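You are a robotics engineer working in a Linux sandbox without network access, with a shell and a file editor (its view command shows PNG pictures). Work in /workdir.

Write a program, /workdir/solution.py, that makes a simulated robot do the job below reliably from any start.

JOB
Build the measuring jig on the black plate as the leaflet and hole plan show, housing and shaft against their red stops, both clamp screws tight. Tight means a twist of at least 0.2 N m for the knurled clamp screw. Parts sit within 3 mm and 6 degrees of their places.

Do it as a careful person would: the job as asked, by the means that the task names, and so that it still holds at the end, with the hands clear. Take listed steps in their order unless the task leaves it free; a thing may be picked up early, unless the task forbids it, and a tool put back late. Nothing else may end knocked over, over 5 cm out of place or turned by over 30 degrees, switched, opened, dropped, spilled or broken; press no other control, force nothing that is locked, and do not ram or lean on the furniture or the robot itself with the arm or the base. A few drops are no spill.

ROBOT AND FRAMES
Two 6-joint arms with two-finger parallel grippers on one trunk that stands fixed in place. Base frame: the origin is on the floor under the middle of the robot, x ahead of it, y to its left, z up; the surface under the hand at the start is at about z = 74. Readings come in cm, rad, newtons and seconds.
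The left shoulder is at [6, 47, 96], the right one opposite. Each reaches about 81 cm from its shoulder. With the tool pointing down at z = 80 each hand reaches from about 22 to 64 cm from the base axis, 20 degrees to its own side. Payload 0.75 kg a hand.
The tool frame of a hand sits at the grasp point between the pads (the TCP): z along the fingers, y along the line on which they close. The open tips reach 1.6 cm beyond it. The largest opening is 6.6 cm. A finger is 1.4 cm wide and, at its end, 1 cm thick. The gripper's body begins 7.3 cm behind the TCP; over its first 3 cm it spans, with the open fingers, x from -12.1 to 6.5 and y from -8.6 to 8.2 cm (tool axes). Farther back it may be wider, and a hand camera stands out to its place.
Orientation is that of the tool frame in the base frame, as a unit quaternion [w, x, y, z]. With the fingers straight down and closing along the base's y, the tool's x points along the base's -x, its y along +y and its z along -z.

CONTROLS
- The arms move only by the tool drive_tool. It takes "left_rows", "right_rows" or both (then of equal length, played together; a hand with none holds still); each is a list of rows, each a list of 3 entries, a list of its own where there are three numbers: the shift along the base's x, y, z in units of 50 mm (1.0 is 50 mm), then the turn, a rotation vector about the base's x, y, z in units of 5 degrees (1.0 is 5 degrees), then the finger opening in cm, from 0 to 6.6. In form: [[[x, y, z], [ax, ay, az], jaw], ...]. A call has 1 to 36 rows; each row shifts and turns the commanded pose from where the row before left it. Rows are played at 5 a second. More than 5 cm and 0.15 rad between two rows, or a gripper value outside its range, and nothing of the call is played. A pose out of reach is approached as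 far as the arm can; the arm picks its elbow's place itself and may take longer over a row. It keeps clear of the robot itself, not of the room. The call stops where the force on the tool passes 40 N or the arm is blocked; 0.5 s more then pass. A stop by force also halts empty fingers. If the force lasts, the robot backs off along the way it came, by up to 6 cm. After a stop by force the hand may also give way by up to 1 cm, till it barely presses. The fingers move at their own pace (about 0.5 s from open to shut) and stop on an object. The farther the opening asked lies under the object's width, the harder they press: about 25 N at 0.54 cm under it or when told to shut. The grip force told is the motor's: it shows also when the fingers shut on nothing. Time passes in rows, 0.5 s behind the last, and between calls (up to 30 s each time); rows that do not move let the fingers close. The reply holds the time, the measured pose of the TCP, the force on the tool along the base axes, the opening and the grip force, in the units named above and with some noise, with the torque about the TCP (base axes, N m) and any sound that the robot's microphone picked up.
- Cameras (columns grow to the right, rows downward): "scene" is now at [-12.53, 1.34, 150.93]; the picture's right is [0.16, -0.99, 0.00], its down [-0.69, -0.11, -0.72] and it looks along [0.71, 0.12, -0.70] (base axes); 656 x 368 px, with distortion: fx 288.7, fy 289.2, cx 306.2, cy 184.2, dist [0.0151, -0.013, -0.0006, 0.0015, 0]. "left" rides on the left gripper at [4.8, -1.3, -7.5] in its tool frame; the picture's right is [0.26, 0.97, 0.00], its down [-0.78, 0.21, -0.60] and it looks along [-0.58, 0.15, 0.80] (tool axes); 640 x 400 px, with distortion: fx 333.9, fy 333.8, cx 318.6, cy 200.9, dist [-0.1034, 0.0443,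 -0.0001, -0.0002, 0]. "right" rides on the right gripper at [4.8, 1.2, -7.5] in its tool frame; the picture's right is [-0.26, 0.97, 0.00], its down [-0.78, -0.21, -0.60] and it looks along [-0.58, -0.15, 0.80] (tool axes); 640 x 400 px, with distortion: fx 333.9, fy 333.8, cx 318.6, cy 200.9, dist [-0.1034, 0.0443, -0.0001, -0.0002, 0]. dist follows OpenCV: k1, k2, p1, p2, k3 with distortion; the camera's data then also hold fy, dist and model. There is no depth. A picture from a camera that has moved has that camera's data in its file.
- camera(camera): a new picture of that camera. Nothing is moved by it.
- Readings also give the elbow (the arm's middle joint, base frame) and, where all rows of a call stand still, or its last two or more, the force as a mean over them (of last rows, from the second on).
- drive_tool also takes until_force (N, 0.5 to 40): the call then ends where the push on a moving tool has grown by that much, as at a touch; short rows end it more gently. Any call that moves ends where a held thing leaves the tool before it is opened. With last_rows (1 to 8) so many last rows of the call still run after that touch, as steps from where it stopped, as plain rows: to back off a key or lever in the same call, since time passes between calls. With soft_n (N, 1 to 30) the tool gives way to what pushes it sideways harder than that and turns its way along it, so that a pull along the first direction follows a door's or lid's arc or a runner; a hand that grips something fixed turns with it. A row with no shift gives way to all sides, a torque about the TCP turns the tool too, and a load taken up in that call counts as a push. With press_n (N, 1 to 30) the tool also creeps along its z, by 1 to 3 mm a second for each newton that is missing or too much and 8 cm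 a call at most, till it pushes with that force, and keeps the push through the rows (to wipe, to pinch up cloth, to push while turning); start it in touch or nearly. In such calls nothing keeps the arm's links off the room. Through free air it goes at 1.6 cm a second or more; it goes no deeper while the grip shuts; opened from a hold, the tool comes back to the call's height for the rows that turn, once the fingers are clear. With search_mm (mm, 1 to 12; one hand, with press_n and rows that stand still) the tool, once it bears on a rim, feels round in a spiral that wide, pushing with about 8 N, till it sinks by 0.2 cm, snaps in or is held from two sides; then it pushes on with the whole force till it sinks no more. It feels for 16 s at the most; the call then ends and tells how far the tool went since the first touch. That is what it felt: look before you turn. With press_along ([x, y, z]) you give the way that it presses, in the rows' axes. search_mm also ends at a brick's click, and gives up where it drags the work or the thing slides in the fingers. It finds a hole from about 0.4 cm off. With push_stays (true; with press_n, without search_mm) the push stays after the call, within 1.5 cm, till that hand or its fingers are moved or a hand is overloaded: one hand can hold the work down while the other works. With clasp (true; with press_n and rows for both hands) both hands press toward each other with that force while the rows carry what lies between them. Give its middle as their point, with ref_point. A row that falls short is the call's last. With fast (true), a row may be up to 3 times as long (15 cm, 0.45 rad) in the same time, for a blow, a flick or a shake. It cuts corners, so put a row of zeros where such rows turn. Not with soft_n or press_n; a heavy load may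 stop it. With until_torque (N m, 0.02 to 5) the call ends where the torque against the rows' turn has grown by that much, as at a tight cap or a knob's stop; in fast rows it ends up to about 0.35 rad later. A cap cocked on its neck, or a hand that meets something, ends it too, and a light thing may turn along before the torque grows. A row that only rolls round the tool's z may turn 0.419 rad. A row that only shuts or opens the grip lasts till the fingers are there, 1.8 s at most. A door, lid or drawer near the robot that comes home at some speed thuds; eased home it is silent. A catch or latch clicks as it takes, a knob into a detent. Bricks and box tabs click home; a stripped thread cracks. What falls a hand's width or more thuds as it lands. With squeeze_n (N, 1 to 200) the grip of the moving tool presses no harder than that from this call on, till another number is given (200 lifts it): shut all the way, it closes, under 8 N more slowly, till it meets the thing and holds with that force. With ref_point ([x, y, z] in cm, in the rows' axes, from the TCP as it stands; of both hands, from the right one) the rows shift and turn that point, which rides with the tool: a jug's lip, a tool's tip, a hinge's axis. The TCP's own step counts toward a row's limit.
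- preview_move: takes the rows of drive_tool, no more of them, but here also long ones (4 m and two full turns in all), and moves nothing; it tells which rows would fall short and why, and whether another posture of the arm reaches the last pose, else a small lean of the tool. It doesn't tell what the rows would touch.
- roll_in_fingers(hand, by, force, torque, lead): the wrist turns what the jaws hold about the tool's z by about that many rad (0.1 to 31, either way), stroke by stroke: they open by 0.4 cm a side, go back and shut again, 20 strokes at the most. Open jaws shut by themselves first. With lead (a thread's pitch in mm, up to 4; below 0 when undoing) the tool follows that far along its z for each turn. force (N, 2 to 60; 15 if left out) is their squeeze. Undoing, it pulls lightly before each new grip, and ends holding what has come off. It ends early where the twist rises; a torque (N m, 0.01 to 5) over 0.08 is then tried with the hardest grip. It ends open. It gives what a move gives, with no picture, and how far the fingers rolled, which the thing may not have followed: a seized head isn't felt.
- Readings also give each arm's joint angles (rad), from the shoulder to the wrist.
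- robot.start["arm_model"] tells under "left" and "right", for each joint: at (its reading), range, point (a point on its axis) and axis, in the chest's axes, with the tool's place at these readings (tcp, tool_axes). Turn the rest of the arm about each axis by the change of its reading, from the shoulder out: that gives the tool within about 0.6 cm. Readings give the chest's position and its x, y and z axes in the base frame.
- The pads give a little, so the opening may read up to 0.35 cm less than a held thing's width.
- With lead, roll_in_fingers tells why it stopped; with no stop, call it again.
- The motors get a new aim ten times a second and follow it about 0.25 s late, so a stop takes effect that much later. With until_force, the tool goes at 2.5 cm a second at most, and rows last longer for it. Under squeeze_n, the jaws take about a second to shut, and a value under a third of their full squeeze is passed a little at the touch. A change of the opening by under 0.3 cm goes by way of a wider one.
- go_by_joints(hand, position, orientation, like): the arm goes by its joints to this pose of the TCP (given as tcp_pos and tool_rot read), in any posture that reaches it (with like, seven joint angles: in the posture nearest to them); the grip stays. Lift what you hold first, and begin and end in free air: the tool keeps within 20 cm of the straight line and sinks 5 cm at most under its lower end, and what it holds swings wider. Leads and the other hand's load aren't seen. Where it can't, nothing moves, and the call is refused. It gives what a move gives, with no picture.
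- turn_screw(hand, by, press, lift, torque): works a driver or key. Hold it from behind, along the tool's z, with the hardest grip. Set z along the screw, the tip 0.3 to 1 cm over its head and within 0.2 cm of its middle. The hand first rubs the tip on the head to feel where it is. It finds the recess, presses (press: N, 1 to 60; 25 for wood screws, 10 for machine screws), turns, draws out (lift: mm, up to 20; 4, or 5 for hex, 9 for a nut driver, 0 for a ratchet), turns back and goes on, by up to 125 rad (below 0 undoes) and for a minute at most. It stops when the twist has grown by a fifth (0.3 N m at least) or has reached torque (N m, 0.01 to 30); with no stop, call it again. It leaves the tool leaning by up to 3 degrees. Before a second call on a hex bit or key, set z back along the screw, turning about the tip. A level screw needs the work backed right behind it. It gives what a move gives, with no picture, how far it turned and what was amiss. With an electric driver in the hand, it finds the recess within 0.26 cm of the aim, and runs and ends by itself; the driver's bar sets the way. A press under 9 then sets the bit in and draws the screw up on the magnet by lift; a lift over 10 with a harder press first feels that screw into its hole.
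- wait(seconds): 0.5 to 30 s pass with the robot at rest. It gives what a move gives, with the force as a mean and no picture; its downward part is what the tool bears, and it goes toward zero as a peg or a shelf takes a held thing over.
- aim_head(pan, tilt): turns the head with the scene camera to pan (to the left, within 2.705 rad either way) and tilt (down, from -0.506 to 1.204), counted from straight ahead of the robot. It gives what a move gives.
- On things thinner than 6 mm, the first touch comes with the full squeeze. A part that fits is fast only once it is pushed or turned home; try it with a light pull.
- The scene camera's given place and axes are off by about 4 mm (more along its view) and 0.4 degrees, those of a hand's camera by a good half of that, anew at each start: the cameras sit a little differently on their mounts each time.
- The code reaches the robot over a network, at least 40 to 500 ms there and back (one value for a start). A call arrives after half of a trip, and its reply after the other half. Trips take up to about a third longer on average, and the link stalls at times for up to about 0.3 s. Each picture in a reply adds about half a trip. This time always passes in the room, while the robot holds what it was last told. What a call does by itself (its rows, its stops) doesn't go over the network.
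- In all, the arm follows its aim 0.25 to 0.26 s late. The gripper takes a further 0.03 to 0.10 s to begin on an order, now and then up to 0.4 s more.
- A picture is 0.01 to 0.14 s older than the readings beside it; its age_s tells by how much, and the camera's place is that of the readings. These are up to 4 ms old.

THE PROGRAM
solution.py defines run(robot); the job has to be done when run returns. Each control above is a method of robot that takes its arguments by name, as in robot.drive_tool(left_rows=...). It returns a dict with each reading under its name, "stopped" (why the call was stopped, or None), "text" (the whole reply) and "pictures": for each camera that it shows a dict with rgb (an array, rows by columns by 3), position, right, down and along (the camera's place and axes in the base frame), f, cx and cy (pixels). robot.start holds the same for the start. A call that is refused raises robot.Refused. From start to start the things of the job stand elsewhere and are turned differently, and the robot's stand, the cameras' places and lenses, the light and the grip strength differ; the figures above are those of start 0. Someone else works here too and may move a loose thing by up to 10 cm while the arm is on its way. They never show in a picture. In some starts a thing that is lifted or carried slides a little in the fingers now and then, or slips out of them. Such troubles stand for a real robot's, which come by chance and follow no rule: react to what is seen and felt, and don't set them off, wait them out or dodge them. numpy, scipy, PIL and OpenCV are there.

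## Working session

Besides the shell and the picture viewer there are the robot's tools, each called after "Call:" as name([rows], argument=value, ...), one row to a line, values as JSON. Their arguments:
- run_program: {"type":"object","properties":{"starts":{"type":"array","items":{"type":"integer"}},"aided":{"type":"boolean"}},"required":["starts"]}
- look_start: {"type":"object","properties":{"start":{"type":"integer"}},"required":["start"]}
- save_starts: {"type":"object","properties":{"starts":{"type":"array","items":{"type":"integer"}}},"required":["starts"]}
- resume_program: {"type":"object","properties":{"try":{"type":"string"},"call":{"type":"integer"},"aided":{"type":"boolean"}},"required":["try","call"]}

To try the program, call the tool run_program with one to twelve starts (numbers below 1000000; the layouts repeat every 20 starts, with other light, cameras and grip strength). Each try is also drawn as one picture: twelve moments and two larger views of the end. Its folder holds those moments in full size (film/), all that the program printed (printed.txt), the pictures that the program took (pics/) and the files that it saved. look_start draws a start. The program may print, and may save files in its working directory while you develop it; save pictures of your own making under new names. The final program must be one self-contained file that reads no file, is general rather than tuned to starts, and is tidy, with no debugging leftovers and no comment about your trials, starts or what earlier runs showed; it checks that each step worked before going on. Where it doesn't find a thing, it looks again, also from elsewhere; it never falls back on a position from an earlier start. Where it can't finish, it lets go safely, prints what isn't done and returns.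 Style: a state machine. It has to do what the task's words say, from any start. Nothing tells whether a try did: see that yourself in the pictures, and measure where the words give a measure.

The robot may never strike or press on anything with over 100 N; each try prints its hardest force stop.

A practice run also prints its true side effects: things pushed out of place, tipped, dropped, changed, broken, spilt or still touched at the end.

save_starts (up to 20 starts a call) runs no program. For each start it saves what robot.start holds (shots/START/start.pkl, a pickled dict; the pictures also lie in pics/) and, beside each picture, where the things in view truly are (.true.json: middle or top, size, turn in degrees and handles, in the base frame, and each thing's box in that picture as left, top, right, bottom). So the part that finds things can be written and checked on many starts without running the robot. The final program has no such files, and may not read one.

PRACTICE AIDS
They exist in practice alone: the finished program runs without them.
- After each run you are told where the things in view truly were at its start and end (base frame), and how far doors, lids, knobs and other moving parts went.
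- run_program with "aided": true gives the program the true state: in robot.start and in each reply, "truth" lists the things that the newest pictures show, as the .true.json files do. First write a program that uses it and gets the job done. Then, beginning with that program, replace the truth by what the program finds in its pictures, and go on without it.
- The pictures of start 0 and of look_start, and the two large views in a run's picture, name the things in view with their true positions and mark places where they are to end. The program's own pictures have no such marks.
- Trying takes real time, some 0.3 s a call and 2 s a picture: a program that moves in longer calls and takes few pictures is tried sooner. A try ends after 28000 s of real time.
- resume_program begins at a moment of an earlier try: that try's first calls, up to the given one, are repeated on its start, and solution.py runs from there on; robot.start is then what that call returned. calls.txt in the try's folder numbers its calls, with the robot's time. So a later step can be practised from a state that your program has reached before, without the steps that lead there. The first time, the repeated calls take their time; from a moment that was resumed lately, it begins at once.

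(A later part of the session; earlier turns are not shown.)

```bash
cd /workdir; cat src/s60_work.py
```

```text
# ---------------------------------------------------------------------------------------------
# Hand work, with a look before and after each step
# ---------------------------------------------------------------------------------------------

SURE = 0.6
WIDE_REACHES = (0.6, 0.45, 0.3, 0.2, 0.12, 0.07, 0.05)
TIGHT = 0.2
SEEKS = [(0.12, 0, WAG), (0.22, 0, WAG), (0.12, -0.15, 1.4 * WAG), (0.3, 0, 1.4 * WAG), (0.12, 0.15, 1.8 * WAG),
         (0.22, -0.15, 1.8 * WAG), (0.03, 0, 1.8 * WAG)]
MOST_SHOVES = 5


def squared(shape, pose):
    """The pose leaned about the shape's middle till its most upright axis is plumb."""
    axis = pose[:3, np.abs(pose[Z, :3]).argmax()]
    return nudged(pose @ shift(*shape.centre), np.r_[0, 0, 0, np.cross(axis * np.sign(axis[Z]), UP)]) @ shift(*-shape.centre)


class Worker:
    """Carries out moves. `width` is how wide the thing in the hand is between the fingers."""

    def __init__(self, cell):
        self.cell, self.width = cell, 0.0

    def approach(self, arm, tool, opening):
        """Bring the hand down to this pose from the free air above it."""
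        arm.trim = np.zeros(6)
        lowest = apply(tool, self.cell.outline(arm)[0])[:, Z].min()
        self.cell.travel(arm, arm.joints_for(moved(tool, max(SKY - 0.5 - lowest, 0) * UP)))
        if opening != arm.jaw:
            arm.set_jaw(opening)
        arm.slide(tool, 1.5)

    def trimmed(self, view):
        """The view; where it shows the plate's rings, they set it and its arm right."""
        arm = view.arm
        if arm.held:
            arm.held.pose = view.tool @ arm.grip
        holes = PLAIN_HOLES[~hidden(self.cell.bodies(), place(view.pose), PLAIN_HOLES)]
        found = pose_from_rings(view, view.pose, holes, (0.12, 0.003), 2)
        if found is not None:
            foot = inverse(arm.foot(arm.base, arm.errors))
            LOG('   trim', found[2], gap(view.pose, found[0]) * [10, 10, 10, 57, 57, 57])
            arm.trim = arm.trim + backward(foot @ found[0] @ inverse(arm.lens())) - backward(foot @ view.tool)
            view.update()
        else:
            LOG('   no rings', len(holes))
        return view

    def locate(self, thing, views, reaches=WIDE_REACHES):
        """Set the thing's pose to what the views show, plumb unless it clearly leans. A thing that is
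        not there is forgotten."""
        kind, shape, pose, bodies = thing.kind, thing.shape, thing.pose, self.cell.bodies(thing)

        def attempt(start, lean):
            found, support, extent = fit(shape, start, views, (0.5, 0.5, 0.12, lean, lean, 0.15), bodies, reaches)
            return support * extent / (extent + 0.7) + 0.04 * (lean < 0.01), kind.levelled(found)

        starts = [kind.levelled(pose)]
        if len(views) == 2 and (abs(pose[Z, Z]) < 0.5 or kind is STRAPS):
            starts.append(shift(*thing.middle()) @ turn(Z, np.pi) @ shift(*-thing.middle()) @ starts[0])
        for jumps in (np.zeros((1, 3)), 0.8 * grid([-1, 1], [-1, 1], [0])):
            fits = [attempt(moved(start, jump), 0.05) for start in starts for jump in jumps]
            fits += [attempt(squared(shape, start), 0.003) for start in (starts[0], max(fits, key=first)[1])
                     if np.abs(start[Z, :3]).max() > np.cos(0.1)]
            merit, found = max(fits, key=first)
            LOG('   locate', ['%.2f' % one[0] for one in fits], gap(pose, kind.nearest_twin(found, pose)) * [10, 10, 10, 57, 57, 57], place(found))
            if merit > SURE:
                thing.pose = kind.nearest_twin(found, pose)
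                return
        self.cell.forget(thing)
        raise Setback('the %s is not where it was' % kind.name)

    def take(self, move):
        """Close in on the thing, looking at it on the way, and grip it."""
        thing, arm, self.width = move.thing, move.arm, move.width
        planned = thing.kind.nearest_twin(thing.pose, move.tool @ inverse(move.hold))
        thing.pose, hold, views = planned, inverse(planned) @ move.tool, []
        self.approach(arm, backed_off(move.tool, 5), min(move.width + JAW_ROOM, FULL_OPENING))
        for distance in (2.2, 0.35):
            views.append(HandView(arm))
            self.locate(thing, views)
            if (np.abs(gap(move.tool, thing.pose @ hold)) > np.repeat([0.7, 0.14], 3)).any():
                raise Setback('the %s has shifted' % thing.kind.name)
            arm.slide(backed_off(thing.pose @ hold, distance), 0.8)
        arm.settle(shift(*PAD), thing.pose @ hold @ shift(*PAD), across=0.1)
        self.locate(thing, views + [HandView(arm)], WIDE_REACHES[3:])
        pad = move.hold @ shift(*PAD)
        off = gap(shift(*PAD), inverse(arm.tool()) @ thing.pose @ pad) * [1, 0, 1, 0, 1, 0]
        arm.set_jaw(0.0, 5)
        LOG('   grip', off * [10, 10, 10, 57, 57, 57], arm.opening, move.width)
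        arm.held, arm.grip = thing, nudged(shift(*PAD), off) @ inverse(pad)
        self.feel(arm)

    def lift(self, arm):
        """Draw what the hand has gripped out of any hole that it stands in."""
        arm.load, start = arm.held.kind.mass, arm.tool() @ arm.grip
        arm.hoist(arm.grip, moved(start, (arm.held.kind.spigot + 0.6) * UP))
        self.feel(arm)

    def holds(self, arm):
        """Whether the fingers have a proper hold. A thing that has slipped out of them, or that they
        have gripped badly and not lifted, is given up and forgotten."""
        if -0.5 < arm.opening - self.width < 0.35:
            return True
        if arm.opening < self.width or not arm.load:
            arm.held.pose = arm.tool() @ arm.grip
            self.cell.forget(arm.held)
            self.open(arm)
        return False

    def feel(self, arm):
        name = arm.held.kind.name
        if not self.holds(arm):
            raise Setback('the fingers have no proper hold of the %s' % name)

    def open(self, arm):
        arm.held, arm.load = None, 0.0
        arm.set_jaw(min(self.width + JAW_ROOM, FULL_OPENING), 4)

    def check_grip(self, arm, spread=1.0):
        """See how the hand lies to the plate, and how the thing lies in the hand."""
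        self.feel(arm)
        shape, view = arm.held.shape, self.trimmed(HandView(arm))
        own = [View(view.picture, arm.lens(), finger_bodies(np.eye(4), arm.opening), 0.003)]
        pivot, down = apply(inverse(arm.grip), PAD[None])[0], -view.tool[Z, :3] * [1, 0, 1]
        best = fit(shape, arm.grip, own, spread * np.array([0.07, 0.12, 0.07, 0.015, 0.025, 0.015]), pivot=pivot)
        initial = best
        if best[1] < 0.75:
            starts = [shift(*PAD + slid * down) @ turn(Y, angle) @ shift(*-PAD) @ arm.grip
                      for slid in (0, 0.35, 0.7) for angle in (0, -0.15, 0.15, -0.35, 0.35)]
            other = max((fit(shape, start, own, (0.25, 0.08, 0.25, 0.015, 0.12, 0.015), pivot=pivot) for start in starts),
                        key=lambda one: one[1] * one[2] / (one[2] + 0.5))
            best = other if other[1] > best[1] + 0.1 else best
        LOG('   in hand %.2f %.2f %.1f' % (initial[1], best[1], best[2]), gap(arm.grip @ shift(*pivot), best[0] @ shift(*pivot)) * [10, 10, 10, 57, 57, 57], arm.opening)
        if best[1] > 0.45:
            arm.grip = best[0]
        arm.held.pose = view.tool @ arm.grip
        return view

    def strap_offset(self, seat, view):
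        """For a screw's seat: how far the hole in its strap lies from the thread."""
        strap = next(thing for thing in self.cell.things if thing.kind is STRAPS and thing.seat and thing.seat.name == seat.name)
        pose, support, extent = self.in_seat(strap, strap.seat, [view])
        LOG('   strap %.2f %.1f' % (support, extent), strap.seat.miss(pose) * [10, 10, 10, 57, 57, 57])
        if extent > 4:
            if support < 0.45 or length(strap.seat.miss(pose)[:3]) > 0.4:
                raise Setback('the strap at %s has shifted' % seat.name)
            strap.pose = pose
        return strap.seat.miss(strap.pose)[:3] * [1, 1, 0]

    def insert(self, arm, seat, stance, view):
        """Feel the thing's tip into its hole, or its hole on to the pin. A screw is left just above its thread."""
        target, screw = stance @ seat.tip, seat.kind is SCREWS
        for pattern in SEEKS:
            point = arm.grip @ seat.tip
            mouth = moved(target, seat.depth * UP + (self.strap_offset(seat, view) if screw else 0))
            if arm.seek(point, mouth, *pattern):
                height = arm.press(point, target, WAG / 2, 0.4 if screw else -0.6)
                LOG('   pressed %.2f' % height, gap(target, arm.tool() @ point) * [10, 10, 10, 57, 57, 57])
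                if height < 0.4:
                    return arm.settle(point, moved(target, 0.15 * UP), 0.07, 0.15, 5) if screw else arm.relax()
            else:
                LOG('   missed')
            arm.hoist(point, moved(mouth, 0.4 * UP))
            view = self.check_grip(arm, 0.6)
        raise Setback('the %s does not go in at %s' % (seat.kind.name, seat.name))

    def lay(self, arm, seat, stance):
        """Set the thing down, a little short of its stops if it has any."""
        if seat.push.any():
            arm.slide(moved(stance, 0.7 * UP - 0.45 * seat.push) @ inverse(arm.grip))
            self.check_grip(arm, 0.5)
        height = arm.press(arm.grip @ seat.tip, moved(stance @ seat.tip, -0.2 * seat.push))
        LOG('   laid %.2f' % height, gap(stance, arm.tool() @ arm.grip) * [10, 10, 10, 57, 57, 57])
        arm.relax()

    def push_home(self, arm, seat):
        """Slide the gripped thing against the stops of its seat. Arm and pads give, so the camera tells how
        far it has got; while it sticks, the aim runs ahead."""
        lead, before = np.zeros(6), np.zeros(6)
        for _ in range(14):
            view = self.trimmed(HandView(arm))
            pose, support, _ = self.in_seat(arm.held, seat, [view])
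            if support > SURE:
                arm.grip = inverse(view.tool) @ pose
            pose = view.tool @ arm.grip
            LOG('   pushed %.2f' % support, seat.gaps(pose) * 10, lead * [10, 10, 10, 57, 57, 57])
            if (np.abs(seat.gaps(pose) + STOP_LEAN) < 0.06).all():
                break
            miss = (seat.miss(pose) - np.r_[STOP_LEAN * seat.push, 0, 0, 0]) * np.r_[seat.push, 0, 0, len(seat.stops) > 1]
            sticks = (miss * before > 0) & (np.abs(miss) > 0.7 * np.abs(before))
            lead, before = np.where(sticks, lead - 0.6 * miss, 0.5 * lead * (miss * before > 0)), miss
            arm.edge(arm.grip, nudged(pose, np.clip(lead, -0.3, 0.3) - 0.8 * miss), False, False)

    def put(self, arm, seat, stance):
        thing, planned = arm.held, arm.grip
        above = moved(stance, (seat.depth + seat.hover) * UP - 0.45 * seat.push)
        self.approach(arm, above @ inverse(arm.grip), 0.0)
        view = self.check_grip(arm)
        if (np.abs(gap(planned, arm.grip)) > np.repeat([0.5, 0.12], 3)).any():
            stance = Planner(self.cell, thing).stance(arm, inverse(arm.grip), self.width, seat)
            if stance is None:
                raise Setback('the %s has slid too far in the fingers' % thing.kind.name)
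            return self.put(arm, seat, stance)
        if seat.depth:
            self.insert(arm, seat, stance, view)
        else:
            self.lay(arm, seat, stance)
        if len(seat.stops):
            self.push_home(arm, seat)
        self.release(arm, seat)

    def shove(self, move):
        """Bring a thing that lies nearly right against its stops, without lifting it."""
        move.thing.shoves += 1
        self.take(move)
        self.push_home(move.arm, move.seat)
        self.release(move.arm, move.seat)

    def release(self, arm, seat):
        """Let go, and note where the thing has come to be and whether that is its place in the jig."""
        thing = arm.held
        thing.pose = arm.tool() @ arm.grip
        self.open(arm)
        arm.slide(backed_off(arm.tool(), 4.5), 0.8)
        views = [self.trimmed(HandView(arm))]
        if seat in JIG:
            pose, support, extent = self.in_seat(thing, seat, views)
            LOG('   confirm %.2f %.1f' % (support, extent), seat.miss(pose) * [10, 10, 10, 57, 57, 57], seat.gaps(pose) * 10)
            if support > SURE and seat.takes(pose, 0.2 * (thing.kind is SCREWS or thing.shoves >= MOST_SHOVES)):
                thing.pose, thing.seat, thing.mishaps, thing.twists = pose, seat, 0, []
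                return
        self.locate(thing, views)
        if seat in JIG:
            raise Setback('the %s is not well seated at %s' % (thing.kind.name, seat.name))

    def in_seat(self, thing, seat, views):
        """Fit a thing that should be in this seat, free to move the way that the seat lets it."""
        start = thing.kind.nearest_twin(seat.pose, thing.pose)
        if thing.kind is SCREWS:
            spread = (0.2, 0.2, 0.06, 0.03, 0.03, 0.1)
        elif thing.kind.spigot:
            spread = (0.03, 0.03, 0.03, 0.05, 0.05, 0.1) if thing.seat else (0.03, 0.03, 0.3, 0.02, 0.02, 0.1)
        else:
            start, spread = moved(start, gap(start, thing.pose)[:3] * [1, 1, 0]), (0.3, 0.3, 0.03, 0.01, 0.01, 0.1)
        return fit(thing.shape, start, views, spread, self.cell.bodies(thing))

    def inspect(self):
        """Look over the jig from several sides. Returns the things that are out of place, and the views."""
        cell, wrong = self.cell, []
        things = [thing for thing in cell.things if thing.seat and thing.kind is not SCREWS]
        cell.views = []
        plan = cell.plan_views(np.array([thing.middle() for thing in things]), 3, distance=21)
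        views = [self.trimmed(cell.look_from(arm, joints)) for arm, joints in plan]
        for thing in things:
            covered = heights(cell.bodies(thing), place(thing.pose)[None, :2])[0] > thing.middle()[Z]
            pose, support, extent = self.in_seat(thing, thing.seat, views)
            LOG('   inspect', thing.kind.name, thing.seat.name, covered, '%.2f %.1f' % (support, extent), thing.seat.miss(pose) * [10, 10, 10, 57, 57, 57], thing.seat.gaps(pose) * 10)
            if extent > 5 and not (covered and thing.kind.spigot):
                thing.pose = pose if support > 0.45 else thing.pose
                if support < 0.45 or not thing.seat.takes(pose, 0.04):
                    wrong.append(thing)
        return wrong, views

    def let_go(self, arm):
        """Put down what the hand holds, wherever it can."""
        self.cell.rise(arm)
        planner = Planner(self.cell, arm.held)
        found = planner.way_out(arm, self.width, planner.on_mat(arm.held.kind.lies)) or planner.way_out(
            arm, self.width, planner.on_mat([arm.tool() @ arm.grip]))
        if found is None:
            raise Setback('there is no room to put the %s down' % arm.held.kind.name)
        self.put(arm, *found)

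    def sweep(self, move):
        arm, thing = move.arm, move.thing
        self.approach(arm, moved(move.start, 3 * UP), 0.0)
        arm.slide(moved(move.start, 0.4 * UP))
        arm.settle(shift(*PAD), move.start @ shift(*PAD), 0.15)
        thing.pose = moved(thing.pose, (place(move.end) - place(move.start)) / 2)
        self.cell.forget(thing)
        arm.slide(move.end, 0.4, learn=False)
        arm.slide(moved(move.end, 0.5 * unit(place(move.start) - place(move.end)) + 0.5 * UP))

    def drop(self, arm):
        """As a last resort: lower what the hand holds on to whatever is under it, and let go."""
        skin = apply(arm.tool() @ arm.grip, arm.held.shape.skin)
        arm.slide(moved(arm.tool(), -(skin[:, Z] - heights(self.cell.bodies(arm.held), skin[:, :2])).min() * UP), learn=False)
        self.open(arm)

    def sight_screw(self, arm, screw):
        """See how far down the screw has gone."""
        view, start = self.trimmed(HandView(arm)), shift(*HOLES[screw.seat.name]) @ shift(z=screw.pose[Z, 3])
        pose, support, _ = fit(SCREW, start, [view], (0.05, 0.05, 0.15, 0.02, 0.02, 0.01), self.cell.bodies(screw))
        LOG('   screw %.2f' % support, place(pose), 'expected %.2f' % screw.pose[Z, 3], np.arccos(pose[2, 2]) / DEG)
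        if support < 0.45:
            self.cell.forget(screw)
            raise Setback('the screw is no longer in its hole')
        screw.pose = moved(start, gap(start, pose)[Z] * UP)

    def stroke(self, arm, screw, holds):
        """Grip the screw's head, turn it through these holds and go back open. Returns the twist at the end."""
        pad, axis = shift(*PAD), shift(*HOLES[screw.seat.name])
        levels = screw.pose[Z, 3] - THREAD_PITCH * ARC_STEP * np.arange(len(holds)) / (2 * np.pi)
        tools = axis @ shift(z=np.maximum(levels, SCREW_SEATED)) @ holds
        arm.settle(pad, tools[0] @ pad, 0.1, 0.2, 4)
        arm.set_jaw(0.0, 5)
        gripped = arm.opening
        played = arm.follow(arm.joints_for(moved(tools, -0.1 * UP)), learn=False)
        twist = arm.tool()[:3, Z] @ arm.reply[arm.side + '_moment'] / arm.tool()[Z, Z]
        LOG('   stroke', gripped, arm.opening, 'twist %.2f' % twist, arm.reply[arm.side + '_moment'], arm.reply[arm.side + '_ft_force'], gap(tools[-1] @ pad, arm.tool() @ pad) * [10, 10, 10, 57, 57, 57])
        screw.pose = axis @ shift(z=max(levels[-1], SCREW_SEATED))
        arm.relax()
        arm.set_jaw(self.width + JAW_ROOM, 3)
        if not played:
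            raise Setback('the stroke round the screw was cut short')
        arm.insist(arm.follow(arm.joints_for(moved(screw.pose @ holds[::-1], 0.1 * UP))))
        return twist

    def tighten(self, screw):
        """Turn the screw stroke by stroke till it is down and has resisted three strokes with enough twist."""
        arm, holds = Planner(self.cell, screw).arc()
        self.width, twists = SCREWS.widths[0], screw.twists
        turns = (len(holds) - 1) * ARC_STEP / (2 * np.pi)
        LOG('  arc', arm.side, turns * 360, np.arccos(min(1, -holds[0, 2, 2])) / DEG, holds[0, 2, 0])
        self.approach(arm, backed_off(shift(*place(screw.pose)) @ holds[0], 2), self.width + JAW_ROOM)
        for count in range(int(11 / turns) - len(twists)):
            beyond = np.array(twists[-3:]) - np.clip(np.median(twists[:8] or [0]), -0.05, 0.1)
            firm = len(twists) > 8 and beyond.mean() > TIGHT and beyond.min() > 0.75 * TIGHT
            if count % 3 == 0 or firm:
                self.sight_screw(arm, screw)
                if firm and screw.pose[Z, 3] < SCREW_SEATED + 0.22:
                    screw.tight = True
                    return arm.slide(backed_off(arm.tool(), 4), 0.8)
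                if len(twists) * turns > 2.4 and screw.pose[Z, 3] > SCREW_STANDING - 0.12:
                    screw.seat = None
                    raise Setback('the thread does not take the screw')
                arm.slide(screw.pose @ holds[0])
            twists.append(self.stroke(arm, screw, holds))
        raise Setback('the screw does not tighten')
```

```bash
cd /workdir; cat src/s70_job.py; cat src/xh.py; cat tp.py; cat smoke.py; cat fx.py
```

```text
# ---------------------------------------------------------------------------------------------
# The job
# ---------------------------------------------------------------------------------------------

MOST_STEPS, MOST_SETBACKS = 160, 10


class Foreman:
    """Decides what is to be moved next."""

    def __init__(self, cell):
        self.cell, self.checked = cell, {}

    def loose(self):
        return [thing for thing in self.cell.things if thing.kind.loose and thing.seat is None]

    def open_seats(self):
        return [seat for seat in JIG if all(thing.seat is not seat for thing in self.cell.things)]

    def slack_screws(self):
        return [thing for thing in self.cell.things if thing.kind is SCREWS and thing.seat and not thing.tight]

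    def resting_on(self, thing):
        """The thing and all that would have to come off the jig before it."""
        pile = [thing]
        for other in sorted((other for other in self.cell.things if other.seat), key=lambda other: JIG.index(other.seat)):
            if any(one.seat.bears(other.seat) for one in pile):
                pile.append(other)
        return pile

    def aside(self, thing):
        """A move that takes the thing to where it can wait, or else a sweep that helps toward that."""
        planner = Planner(self.cell, thing)
        seat = next(seat for seat in self.open_seats() + FULL_JIG if seat.kind is thing.kind)
        return planner.first_move(seat, direct=False) or planner.sweep()

    def early_move(self):
        """Bring out a thing that the jig would stand in the way of by the time that it is needed."""
        for thing in self.loose():
            seats = self.open_seats()
            if self.checked.get(thing) is not thing.pose and thing.mishaps < 4 and any(seat.kind is thing.kind for seat in seats):
                before = seats[:max(k for k, seat in enumerate(seats) if seat.kind is thing.kind)]
                gone = {seat.kind for seat in before} - {thing.kind}
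                then = [other for other in self.cell.things if other.seat or other.kind not in gone]
                later = Planner(self.cell, thing, then + [Thing(seat.kind, seat.pose) for seat in before]).grasp_cost(thing.pose)
                hindered = later > 5 and later >= Planner(self.cell, thing, then).grasp_cost(thing.pose) + 1
                move = self.aside(thing) if hindered else None
                if move:
                    return move
                self.checked[thing] = thing.pose

    def next_move(self, seat):
        """A move toward filling the seat: with a thing for it, or with one that is in the way."""
        things = [thing for thing in self.loose() if thing.kind is seat.kind]
        moves = list(filter(None, (Planner(self.cell, thing).first_move(seat) for thing in things)))
        if moves:
            return min(moves, key=lambda move: move.cost + 3 * move.thing.mishaps)
        for thing in things:
            nearness = {other: min(length(other.middle() - at) for at in (thing.middle(), place(seat.pose)))
                        for other in self.loose() if other is not thing}
            near = sorted((other for other in nearness if nearness[other] < 14), key=nearness.get)[:4]
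            for count in range(1, len(near) + 1):
                if Planner(self.cell, thing, [other for other in self.cell.things if other not in near[:count]]).first_move(seat):
                    move = self.aside(near[count - 1])
                    if move:
                        return move
        return next(filter(None, (Planner(self.cell, thing).sweep() for thing in things)), None)


class Job:
    """The state machine. Each state is a method that returns the next one; a setback in any of them
    leads to `recover`. `subject` is the thing being worked on, `flaws` are those that cannot be mended."""

    def __init__(self, robot):
        self.robot, self.cell = robot, Cell(robot)
        self.foreman, self.worker = Foreman(self.cell), Worker(self.cell)
        self.move, self.subject, self.inspection_due, self.flaws = None, None, False, []
        self.steps, self.in_a_row = 0, 0

    def run(self, state=None):
        state = state or self.prepare
        while state is not None:
            MARK(self, state)
            try:
                state = state()
            except (Setback, self.robot.Refused) as trouble:
                print('Setback:', trouble)
                LOG('SETBACK', trouble)
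                self.in_a_row += 1
                state = {self.give_up: self.withdraw, self.withdraw: self.report}.get(state, self.recover)

    def prepare(self):
        self.cell.draw_back()
        self.cell.find_work()
        return self.survey

    def survey(self):
        self.cell.search(ALL_KINDS, rounds=3)
        return self.choose

    def search(self):
        cell, lost = self.cell, self.cell.lost
        cell.views, cell.lost = [], None
        cell.search([lost.kind] if lost else [self.foreman.open_seats()[0].kind], lost and lost.middle())
        if lost:
            [thing for thing in cell.things if thing.kind is lost.kind][-1].mishaps = lost.mishaps
        return self.choose

    def choose(self):
        seats, self.subject, self.steps = self.foreman.open_seats(), None, self.steps + 1
        if self.steps > MOST_STEPS:
            return self.give_up
        if self.cell.lost:
            return self.search
        if self.inspection_due and len(seats) < len(JIG):
            return self.inspect
        for screw in self.foreman.slack_screws():
            if screw.mishaps < 4:
                self.subject = screw
                return self.tighten
        if not seats:
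            return self.withdraw
        if not any(thing.kind is seats[0].kind for thing in self.foreman.loose()):
            return self.search
        self.move = self.foreman.early_move() or self.foreman.next_move(seats[0])
        if self.move is None:
            self.cell.forget(next(thing for thing in self.foreman.loose() if thing.kind is seats[0].kind))
            raise Setback('no way to bring a %s to %s' % (seats[0].kind.name, seats[0].name))
        self.subject = self.move.thing
        if isinstance(self.move, Sweep):
            return self.sweep
        return self.shove if self.move.seat.is_near(self.subject.pose) else self.fetch

    def fetch(self):
        self.worker.take(self.move)
        self.worker.lift(self.move.arm)
        return self.put

    def put(self):
        self.worker.put(self.move.arm, self.move.seat, self.move.stance)
        if self.subject.seat:
            self.in_a_row = 0
            self.inspection_due = self.subject.kind is STRAPS and self.foreman.open_seats()[0].kind is SCREWS
        return self.choose

    def shove(self):
        self.worker.shove(self.move)
        self.in_a_row, self.inspection_due = 0, True
        return self.choose

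    def sweep(self):
        self.subject.mishaps += 1
        self.worker.sweep(self.move)
        return self.choose

    def tighten(self):
        self.worker.tighten(self.subject)
        self.in_a_row, self.inspection_due = 0, True
        return self.choose

    def inspect(self):
        self.inspection_due = False
        wrong, views = self.worker.inspect()
        self.flaws = [thing for thing in wrong
                      if any(other.tight or other.shoves >= MOST_SHOVES for other in self.foreman.resting_on(thing))]
        mendable = [thing for thing in wrong if thing not in self.flaws]
        for thing in sum(([one] if one.seat.is_near(one.pose) else self.foreman.resting_on(one) for one in mendable), []):
            thing.seat = None
        for thing in mendable:
            print('The %s has to be put right.' % thing.kind.name)
            self.worker.locate(thing, views)
        return self.choose

    def recover(self):
        if self.subject:
            self.subject.mishaps += 1
            self.subject, self.inspection_due = None, True
        if self.in_a_row >= MOST_SETBACKS:
            return self.give_up
        for arm in self.cell.arms:
            if arm.held:
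                self.worker.holds(arm)
            if arm.held and not arm.load:
                self.worker.open(arm)
            if arm.held:
                self.worker.let_go(arm)
        return self.choose if self.cell.mat is not None else self.prepare

    def give_up(self):
        for arm in self.cell.arms:
            if arm.held:
                self.worker.drop(arm)
        return self.withdraw

    def withdraw(self):
        if self.cell.working:
            self.cell.park(self.cell.working)
        return self.report

    def report(self):
        undone = ['%s at %s' % (seat.kind.name, seat.name) for seat in self.foreman.open_seats()]
        undone += ['the screw at %s is not tight' % screw.seat.name for screw in self.foreman.slack_screws()]
        undone += ['the %s at %s is out of place' % (thing.kind.name, thing.seat.name) for thing in self.flaws if thing.seat]
        print('Not done: ' + '; '.join(undone) if undone else 'The jig is built.')


def run(robot):
    Job(robot).run()


# ---- development harness ----
import time,pickle,os,traceback,io
np.set_printoptions(precision=2,suppress=True,linewidth=220)
_LOGF=[None]
def LOG(*a,end='\n'):
    if _LOGF[0] is None: _LOGF[0]=open('log.txt','a',buffering=1)
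    print(*a,end=end,file=_LOGF[0])
START=int(os.getcwd().split('start')[-1]) if 'start' in os.getcwd() else -1
CS={2:(56,-5),3:(41,0),4:(41,10),5:(41,10),13:(41,10),17:(41,10),6:(51,0),19:(51,0),10:(56,0),11:(41,20),16:(36,5)}
CENTRE=np.r_[CS.get(START%20,(46,5)),76]
class Wire:
    def __init__(s,robot): s.r=robot; s.start=robot.start; s.Refused=robot.Refused; s.calls=0; s.pics=0; s.clock=0; s.truth=[]
    def __getattr__(s,name):
        f=getattr(s.r,name)
        def call(**kw):
            s.calls+=1; out=f(**kw); s.clock=out.get('clock',s.clock)
            if name=='camera':
                s.pics+=1; s.truth=out.get('truth',[])
                for p in out['pictures'].values(): p['id']=s.pics
            odd={k:v for k,v in out.items() if k not in s.start and k not in('stopped','text','taken','truth','pictures') and 'joints allow' not in k and 'mean force' not in k and 'stops so far' not in k}
            if odd or out.get('stopped'): LOG('   !!',s.calls,out.get('stopped'),odd)
            return out
        return call
def _names():
    N={id(v):k for k,v in globals().items() if isinstance(v,(Kind,Shape)) or (isinstance(v,type) and k[0].isupper())}
    N.update({id(s):'JIG%d'%k for k,s in enumerate(FULL_JIG)}); N.update({id(v):'FINGERS%d'%k for k,v in FINGERS.items()}); return N
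FULL_JIG=list(JIG)
def dumps(obj):
    N=_names(); f=io.BytesIO(); p=pickle.Pickler(f); p.persistent_id=lambda o:'robot' if isinstance(o,Wire) else N.get(id(o)); p.dump(obj); return f.getvalue()
def loads(b,robot=None):
    u=pickle.Unpickler(io.BytesIO(b))
    u.persistent_load=lambda k:robot if k=='robot' else FULL_JIG[int(k[3:])] if k[:3]=='JIG' else FINGERS[int(k[7:])] if k[:7]=='FINGERS' and k[-1]=='1' else globals()[k]
    return u.load()
_fit=fit; _REC=[False,None]
def fit(shape,pose,views,*a,**kw):
    out=_fit(shape,pose,views,*a,**kw)
    if _REC[0]:
        V=[(v.pid,v.pose,v.fingers,v.slack) for v in views]
        with open('fits.pkl','ab') as f: pickle.dump(dumps((_REC[1].robot.calls,shape,pose,V,a,kw,out)),f)
    return out
_vinit=View.__init__
def _vi(s,picture,*a,**k): _vinit(s,picture,*a,**k); s.pid=picture.get('id',0)
View.__init__=_vi
def TRUE(job,thing):
    T=[t for t in job.robot.truth if thing.kind.name in t['name']]
    if T:
        t=min(T,key=lambda t:length(t['centre']-CENTRE-thing.middle())); return 'truth %s yaw %s tilt %s est-true %s'%((t['centre']-CENTRE),t['yaw'],t['tilt'],(thing.middle()-t['centre']+CENTRE)*10)
    return ''
_T0=time.time(); _LAST=[None]
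class Enough(Exception): pass
def MARK(job,state):
    name=state.__name__; m=job.move; w=job.robot; _REC[:]=[name not in('survey','search','prepare'),job]
    if _LAST[0] in('put','fetch','sweep','shove') and m: LOG('   ',TRUE(job,m.thing))
    _LAST[0]=name
    txt=''
    if name in('fetch','shove'): txt='%s %s > %s %s cost %.1f lean %.0f%s w%.1f'%(m.thing.kind.name,m.thing.middle(),m.seat.name,m.arm.side,m.cost,np.arccos(min(1,-m.tool[2,2]))/DEG,'c' if m.tool[2,0]<0 else 'd',m.width)
    if name=='put': T=m.stance@m.hold; txt='lean %.0f%s'%(np.arccos(min(1,-T[2,2]))/DEG,'c' if T[2,0]<0 else 'd')
    if name=='sweep': txt='%s %s %s'%(m.thing.kind.name,m.thing.middle(),place(m.end)-place(m.start))
    LOG('[%s] call %d pic %d sim %.0f real %.0f cpu %.0f'%(name,w.calls,w.pics,w.clock,time.time()-_T0,time.process_time()),txt)
    if name in('choose',):
        job.cell.views=[]; os.makedirs('st',exist_ok=True); open('st/%d.pkl'%w.calls,'wb').write(dumps((job,name,list(JIG),{k:v for k,v in w.start.items() if k!='truth'} if not os.path.exists('st/start') else None)))
        if not os.path.exists('st/start'): open('st/start','wb').write(pickle.dumps(w.start))
    if name=='choose' and time.time()-_T0>LIMIT: raise Enough()
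LIMIT=1e9; SUBSETS={}; RESUME={}
def run(robot):
    w=Wire(robot); state=None
    if START in SUBSETS: JIG[:]=[FULL_JIG[k] for k in SUBSETS[START]]
    if START in RESUME:
        d,n=RESUME[START]; job,name,jig,_=loads(open('/workdir/runs/%s/st/%d.pkl'%(d,n),'rb').read(),w); JIG[:]=jig; w.calls=n
        w.start=pickle.load(open('/workdir/runs/%s/st/start'%d,'rb')); state=getattr(job,name)
    else: job=Job(w)
    try: job.run(state)
    except Enough: print('time limit')
    except Exception: LOG(traceback.format_exc()); print(traceback.format_exc()[-300:])
    LOG('END',w.calls,w.pics,w.clock,time.time()-_T0,time.process_time())
from fx import *
import dv
G['LOG']=lambda *a,**k:None
def load(k):
    runs=sorted(glob.glob('/workdir/runs/01[6-9]_start*/st/start')+glob.glob('/workdir/runs/0[2-9]*_start*/st/start'))
    runs=[r.split('/')[3] for r in runs if int(r.split('/')[3].split('start')[1])%20==k]
    if runs:
        c=state(runs[0],min(int(n[:-4]) for n in os.listdir('/workdir/runs/%s/st'%runs[0]) if n[0]!='s')).cell
        c.things=[(lambda n:(n))(Thing(t.kind,t.pose)) for t in c.things]; return c
    c=thaw(glob.glob('/workdir/runs/01[23]_start%d/cell.pkl'%k)[0]); c.sheets,T=pickle.load(open('/workdir/things%d.pkl'%k,'rb')); K={k.name:k for k in ALL_KINDS}
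    c.things=[Thing(K[n],p) for n,p in T]; c.seen_mat=mat_outline(bare_mat(c.views),c.seen_mat); return c
tl=lambda T:'%3.0f%s'%(np.arccos(min(1,-T[2,2]))/DEG,'c' if T[2,0]<0 else 'd')
nm=lambda K:K.name.split()[0 if K not in(SCREWS,BALLS) else 1][:5]
def step(c,F,seat,m,quiet=False):
    th=m.thing
    if isinstance(m,Sweep):
        print(' SWEEP',nm(th.kind),th.middle().round(1),m.arm.side[0],tl(m.start),(place(m.end)-place(m.start)).round(1)[:2],'%.1f'%Planner(c,th).grasp_cost(m.after),end=';'); th.pose=m.after; th.mishaps+=1; return
    if not quiet and (m.cost>3.5 or m.seat is not seat): print(' %s>%s %s %.1f%s%s;'%(nm(th.kind),m.seat.name[-4:],m.arm.side[0],m.cost,tl(m.tool),tl(m.stance@m.hold)),end='')
    th.pose=m.seat.pose; th.seat=seat if m.seat is seat else None
if __name__=='__main__':
  for k in map(int,sys.argv[1].split(',')):
    c=load(k); F=Foreman(c); t=time.process_time(); print('==',k,centre(k)[:2]); n=0
    while F.open_seats() and n<40:
        seat=F.open_seats()[0]; m=F.early_move(); n+=1
        if m: print(' early',end='')
        m=m or F.next_move(seat)
        if m is None:
            C=[th for th in F.loose() if th.kind is seat.kind]; print(' NO ROUTE',seat.kind.name,seat.name,[th.middle().round(1) for th in C],end='')
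            th=C[0] if C else Thing(seat.kind,seat.pose); th.pose,th.seat=seat.pose,seat; c.things=list(dict.fromkeys(c.things+[th])); continue
        step(c,F,seat,m)
    print('\n  moves',n,'cpu %.0f'%(time.process_time()-t))
# offline smoke test of the execution with ideal joints and "perfect" perception
import os,sys; os.makedirs('/tmp/sm',exist_ok=True)
from tp import *
import dv
os.chdir('/tmp/sm'); os.system('rm -rf /tmp/sm/*')
G=dv.__dict__; exec(open('/workdir/src/xh.py').read(),G); G['_fit']=lambda shape,pose,views,*a,**k:(pose,.9,10.)
os.chdir('/workdir'); c=load(int(sys.argv[1])); os.chdir('/tmp/sm')
w=G['Wire'](c.robot); job=Job(w); job.cell=c; c.robot=w; job.foreman.cell=job.worker.cell=c
for a in c.arms: a.robot=w
fk=w.r; dt=fk.drive_tool
def drive(**kw):
    out=dt(**kw)
    for a in c.arms:
        if out[a.side+'_opening']==0: out[a.side+'_opening']=job.worker.width-.14
        out[a.side+'_moment']=[0,0,.5 if any(t.kind is SCREWS and t.seat and not t.tight and t.pose[2,3]<4.3 for t in c.things) else 0]
    return out
fk.drive_tool=drive
pr=Arm.press
Arm.press=lambda s,p,t,w=0,e=0:(s.edge(p,t),0.)[1]
if len(sys.argv)>2: JIG[:]=[JIG[k] for k in eval(sys.argv[2])]
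job.run(job.choose); print(fk.calls,fk.rows)
# replay recorded fits: from fx import *; F=fits('014_start20'); show(F[k])
from fake import *
import dv,os,cv2
G=dv.__dict__; _f=G['fit']; _v=View.__init__; exec(open('/workdir/src/xh.py').read(),G); G['fit']=_f; View.__init__=_v; G['LOG']=print
def picture(run,pid):
    names=sorted([n for n in os.listdir('/workdir/runs/%s/pics'%run) if n.endswith('png') and not n.startswith('000_')],key=lambda n:int(n.split('_')[0])); n='/workdir/runs/%s/pics/'%run+names[pid-1]
    p=json.load(open(n[:-3]+'json')); p['rgb']=cv2.imread(n)[...,::-1].copy(); return p
def fits(run):
    f=open('/workdir/runs/%s/fits.pkl'%run,'rb'); out=[]
    try:
        while 1: out.append((run,)+G['loads'](pickle.load(f)))
    except EOFError: return out
def views(rec): return [View(picture(rec[0],pid),pose,fg,sl) for pid,pose,fg,sl in rec[4]]
def sname(s): return [k for k,v in G.items() if v is s][0]
def show(rec,pose=None,size=200,scale=2,k=-1): return overlay(views(rec)[k],[(rec[2],rec[7][0] if pose is None else pose)],size,scale,bodies=rec[5][1] if len(rec[5])>1 else ())
def state(run,n): return G['loads'](open('/workdir/runs/%s/st/%d.pkl'%(run,n),'rb').read(),Fake(pickle.load(open('/workdir/runs/%s/st/start'%run,'rb'))))[0]
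def save(ims,cols=3,name='/workdir/v.png'):
    h=max(i.shape[0] for i in ims); w=max(i.shape[1] for i in ims); S=np.zeros((h*-(-len(ims)//cols),w*cols,3),np.uint8)
    for k,i in enumerate(ims): S[k//cols*h:k//cols*h+i.shape[0],k%cols*w:k%cols*w+i.shape[1]]=i
    cv2.imwrite(name,S[...,::-1])
def pics(run): return sorted([n for n in os.listdir('/workdir/runs/%s/pics'%run) if n.endswith('png') and not n.startswith('000_')],key=lambda n:int(n.split('_')[0]))
def hand_view(c,run,pid):
    side=pics(run)[pid-1][:-4].split('_')[1]
    if side=='scene': return None
    p=picture(run,pid); a=[a for a in c.arms if a.side==side][0]; v=HandView.__new__(HandView)
    v.picture,v.arm,v.joints,v.opening=p,a,backward(inverse(a.shoulder)@camera_pose(p)@inverse(a.mount)),6.6; View.__init__(v,p,np.eye(4)); v.update(); return v
def survey(run,last,first=1):
    c=state(run,min(int(n[:-4]) for n in os.listdir('/workdir/runs/%s/st'%run) if n[0]!='s')).cell
    c.views=[v for v in (hand_view(c,run,k) for k in range(first,last+1)) if v]; return c
```

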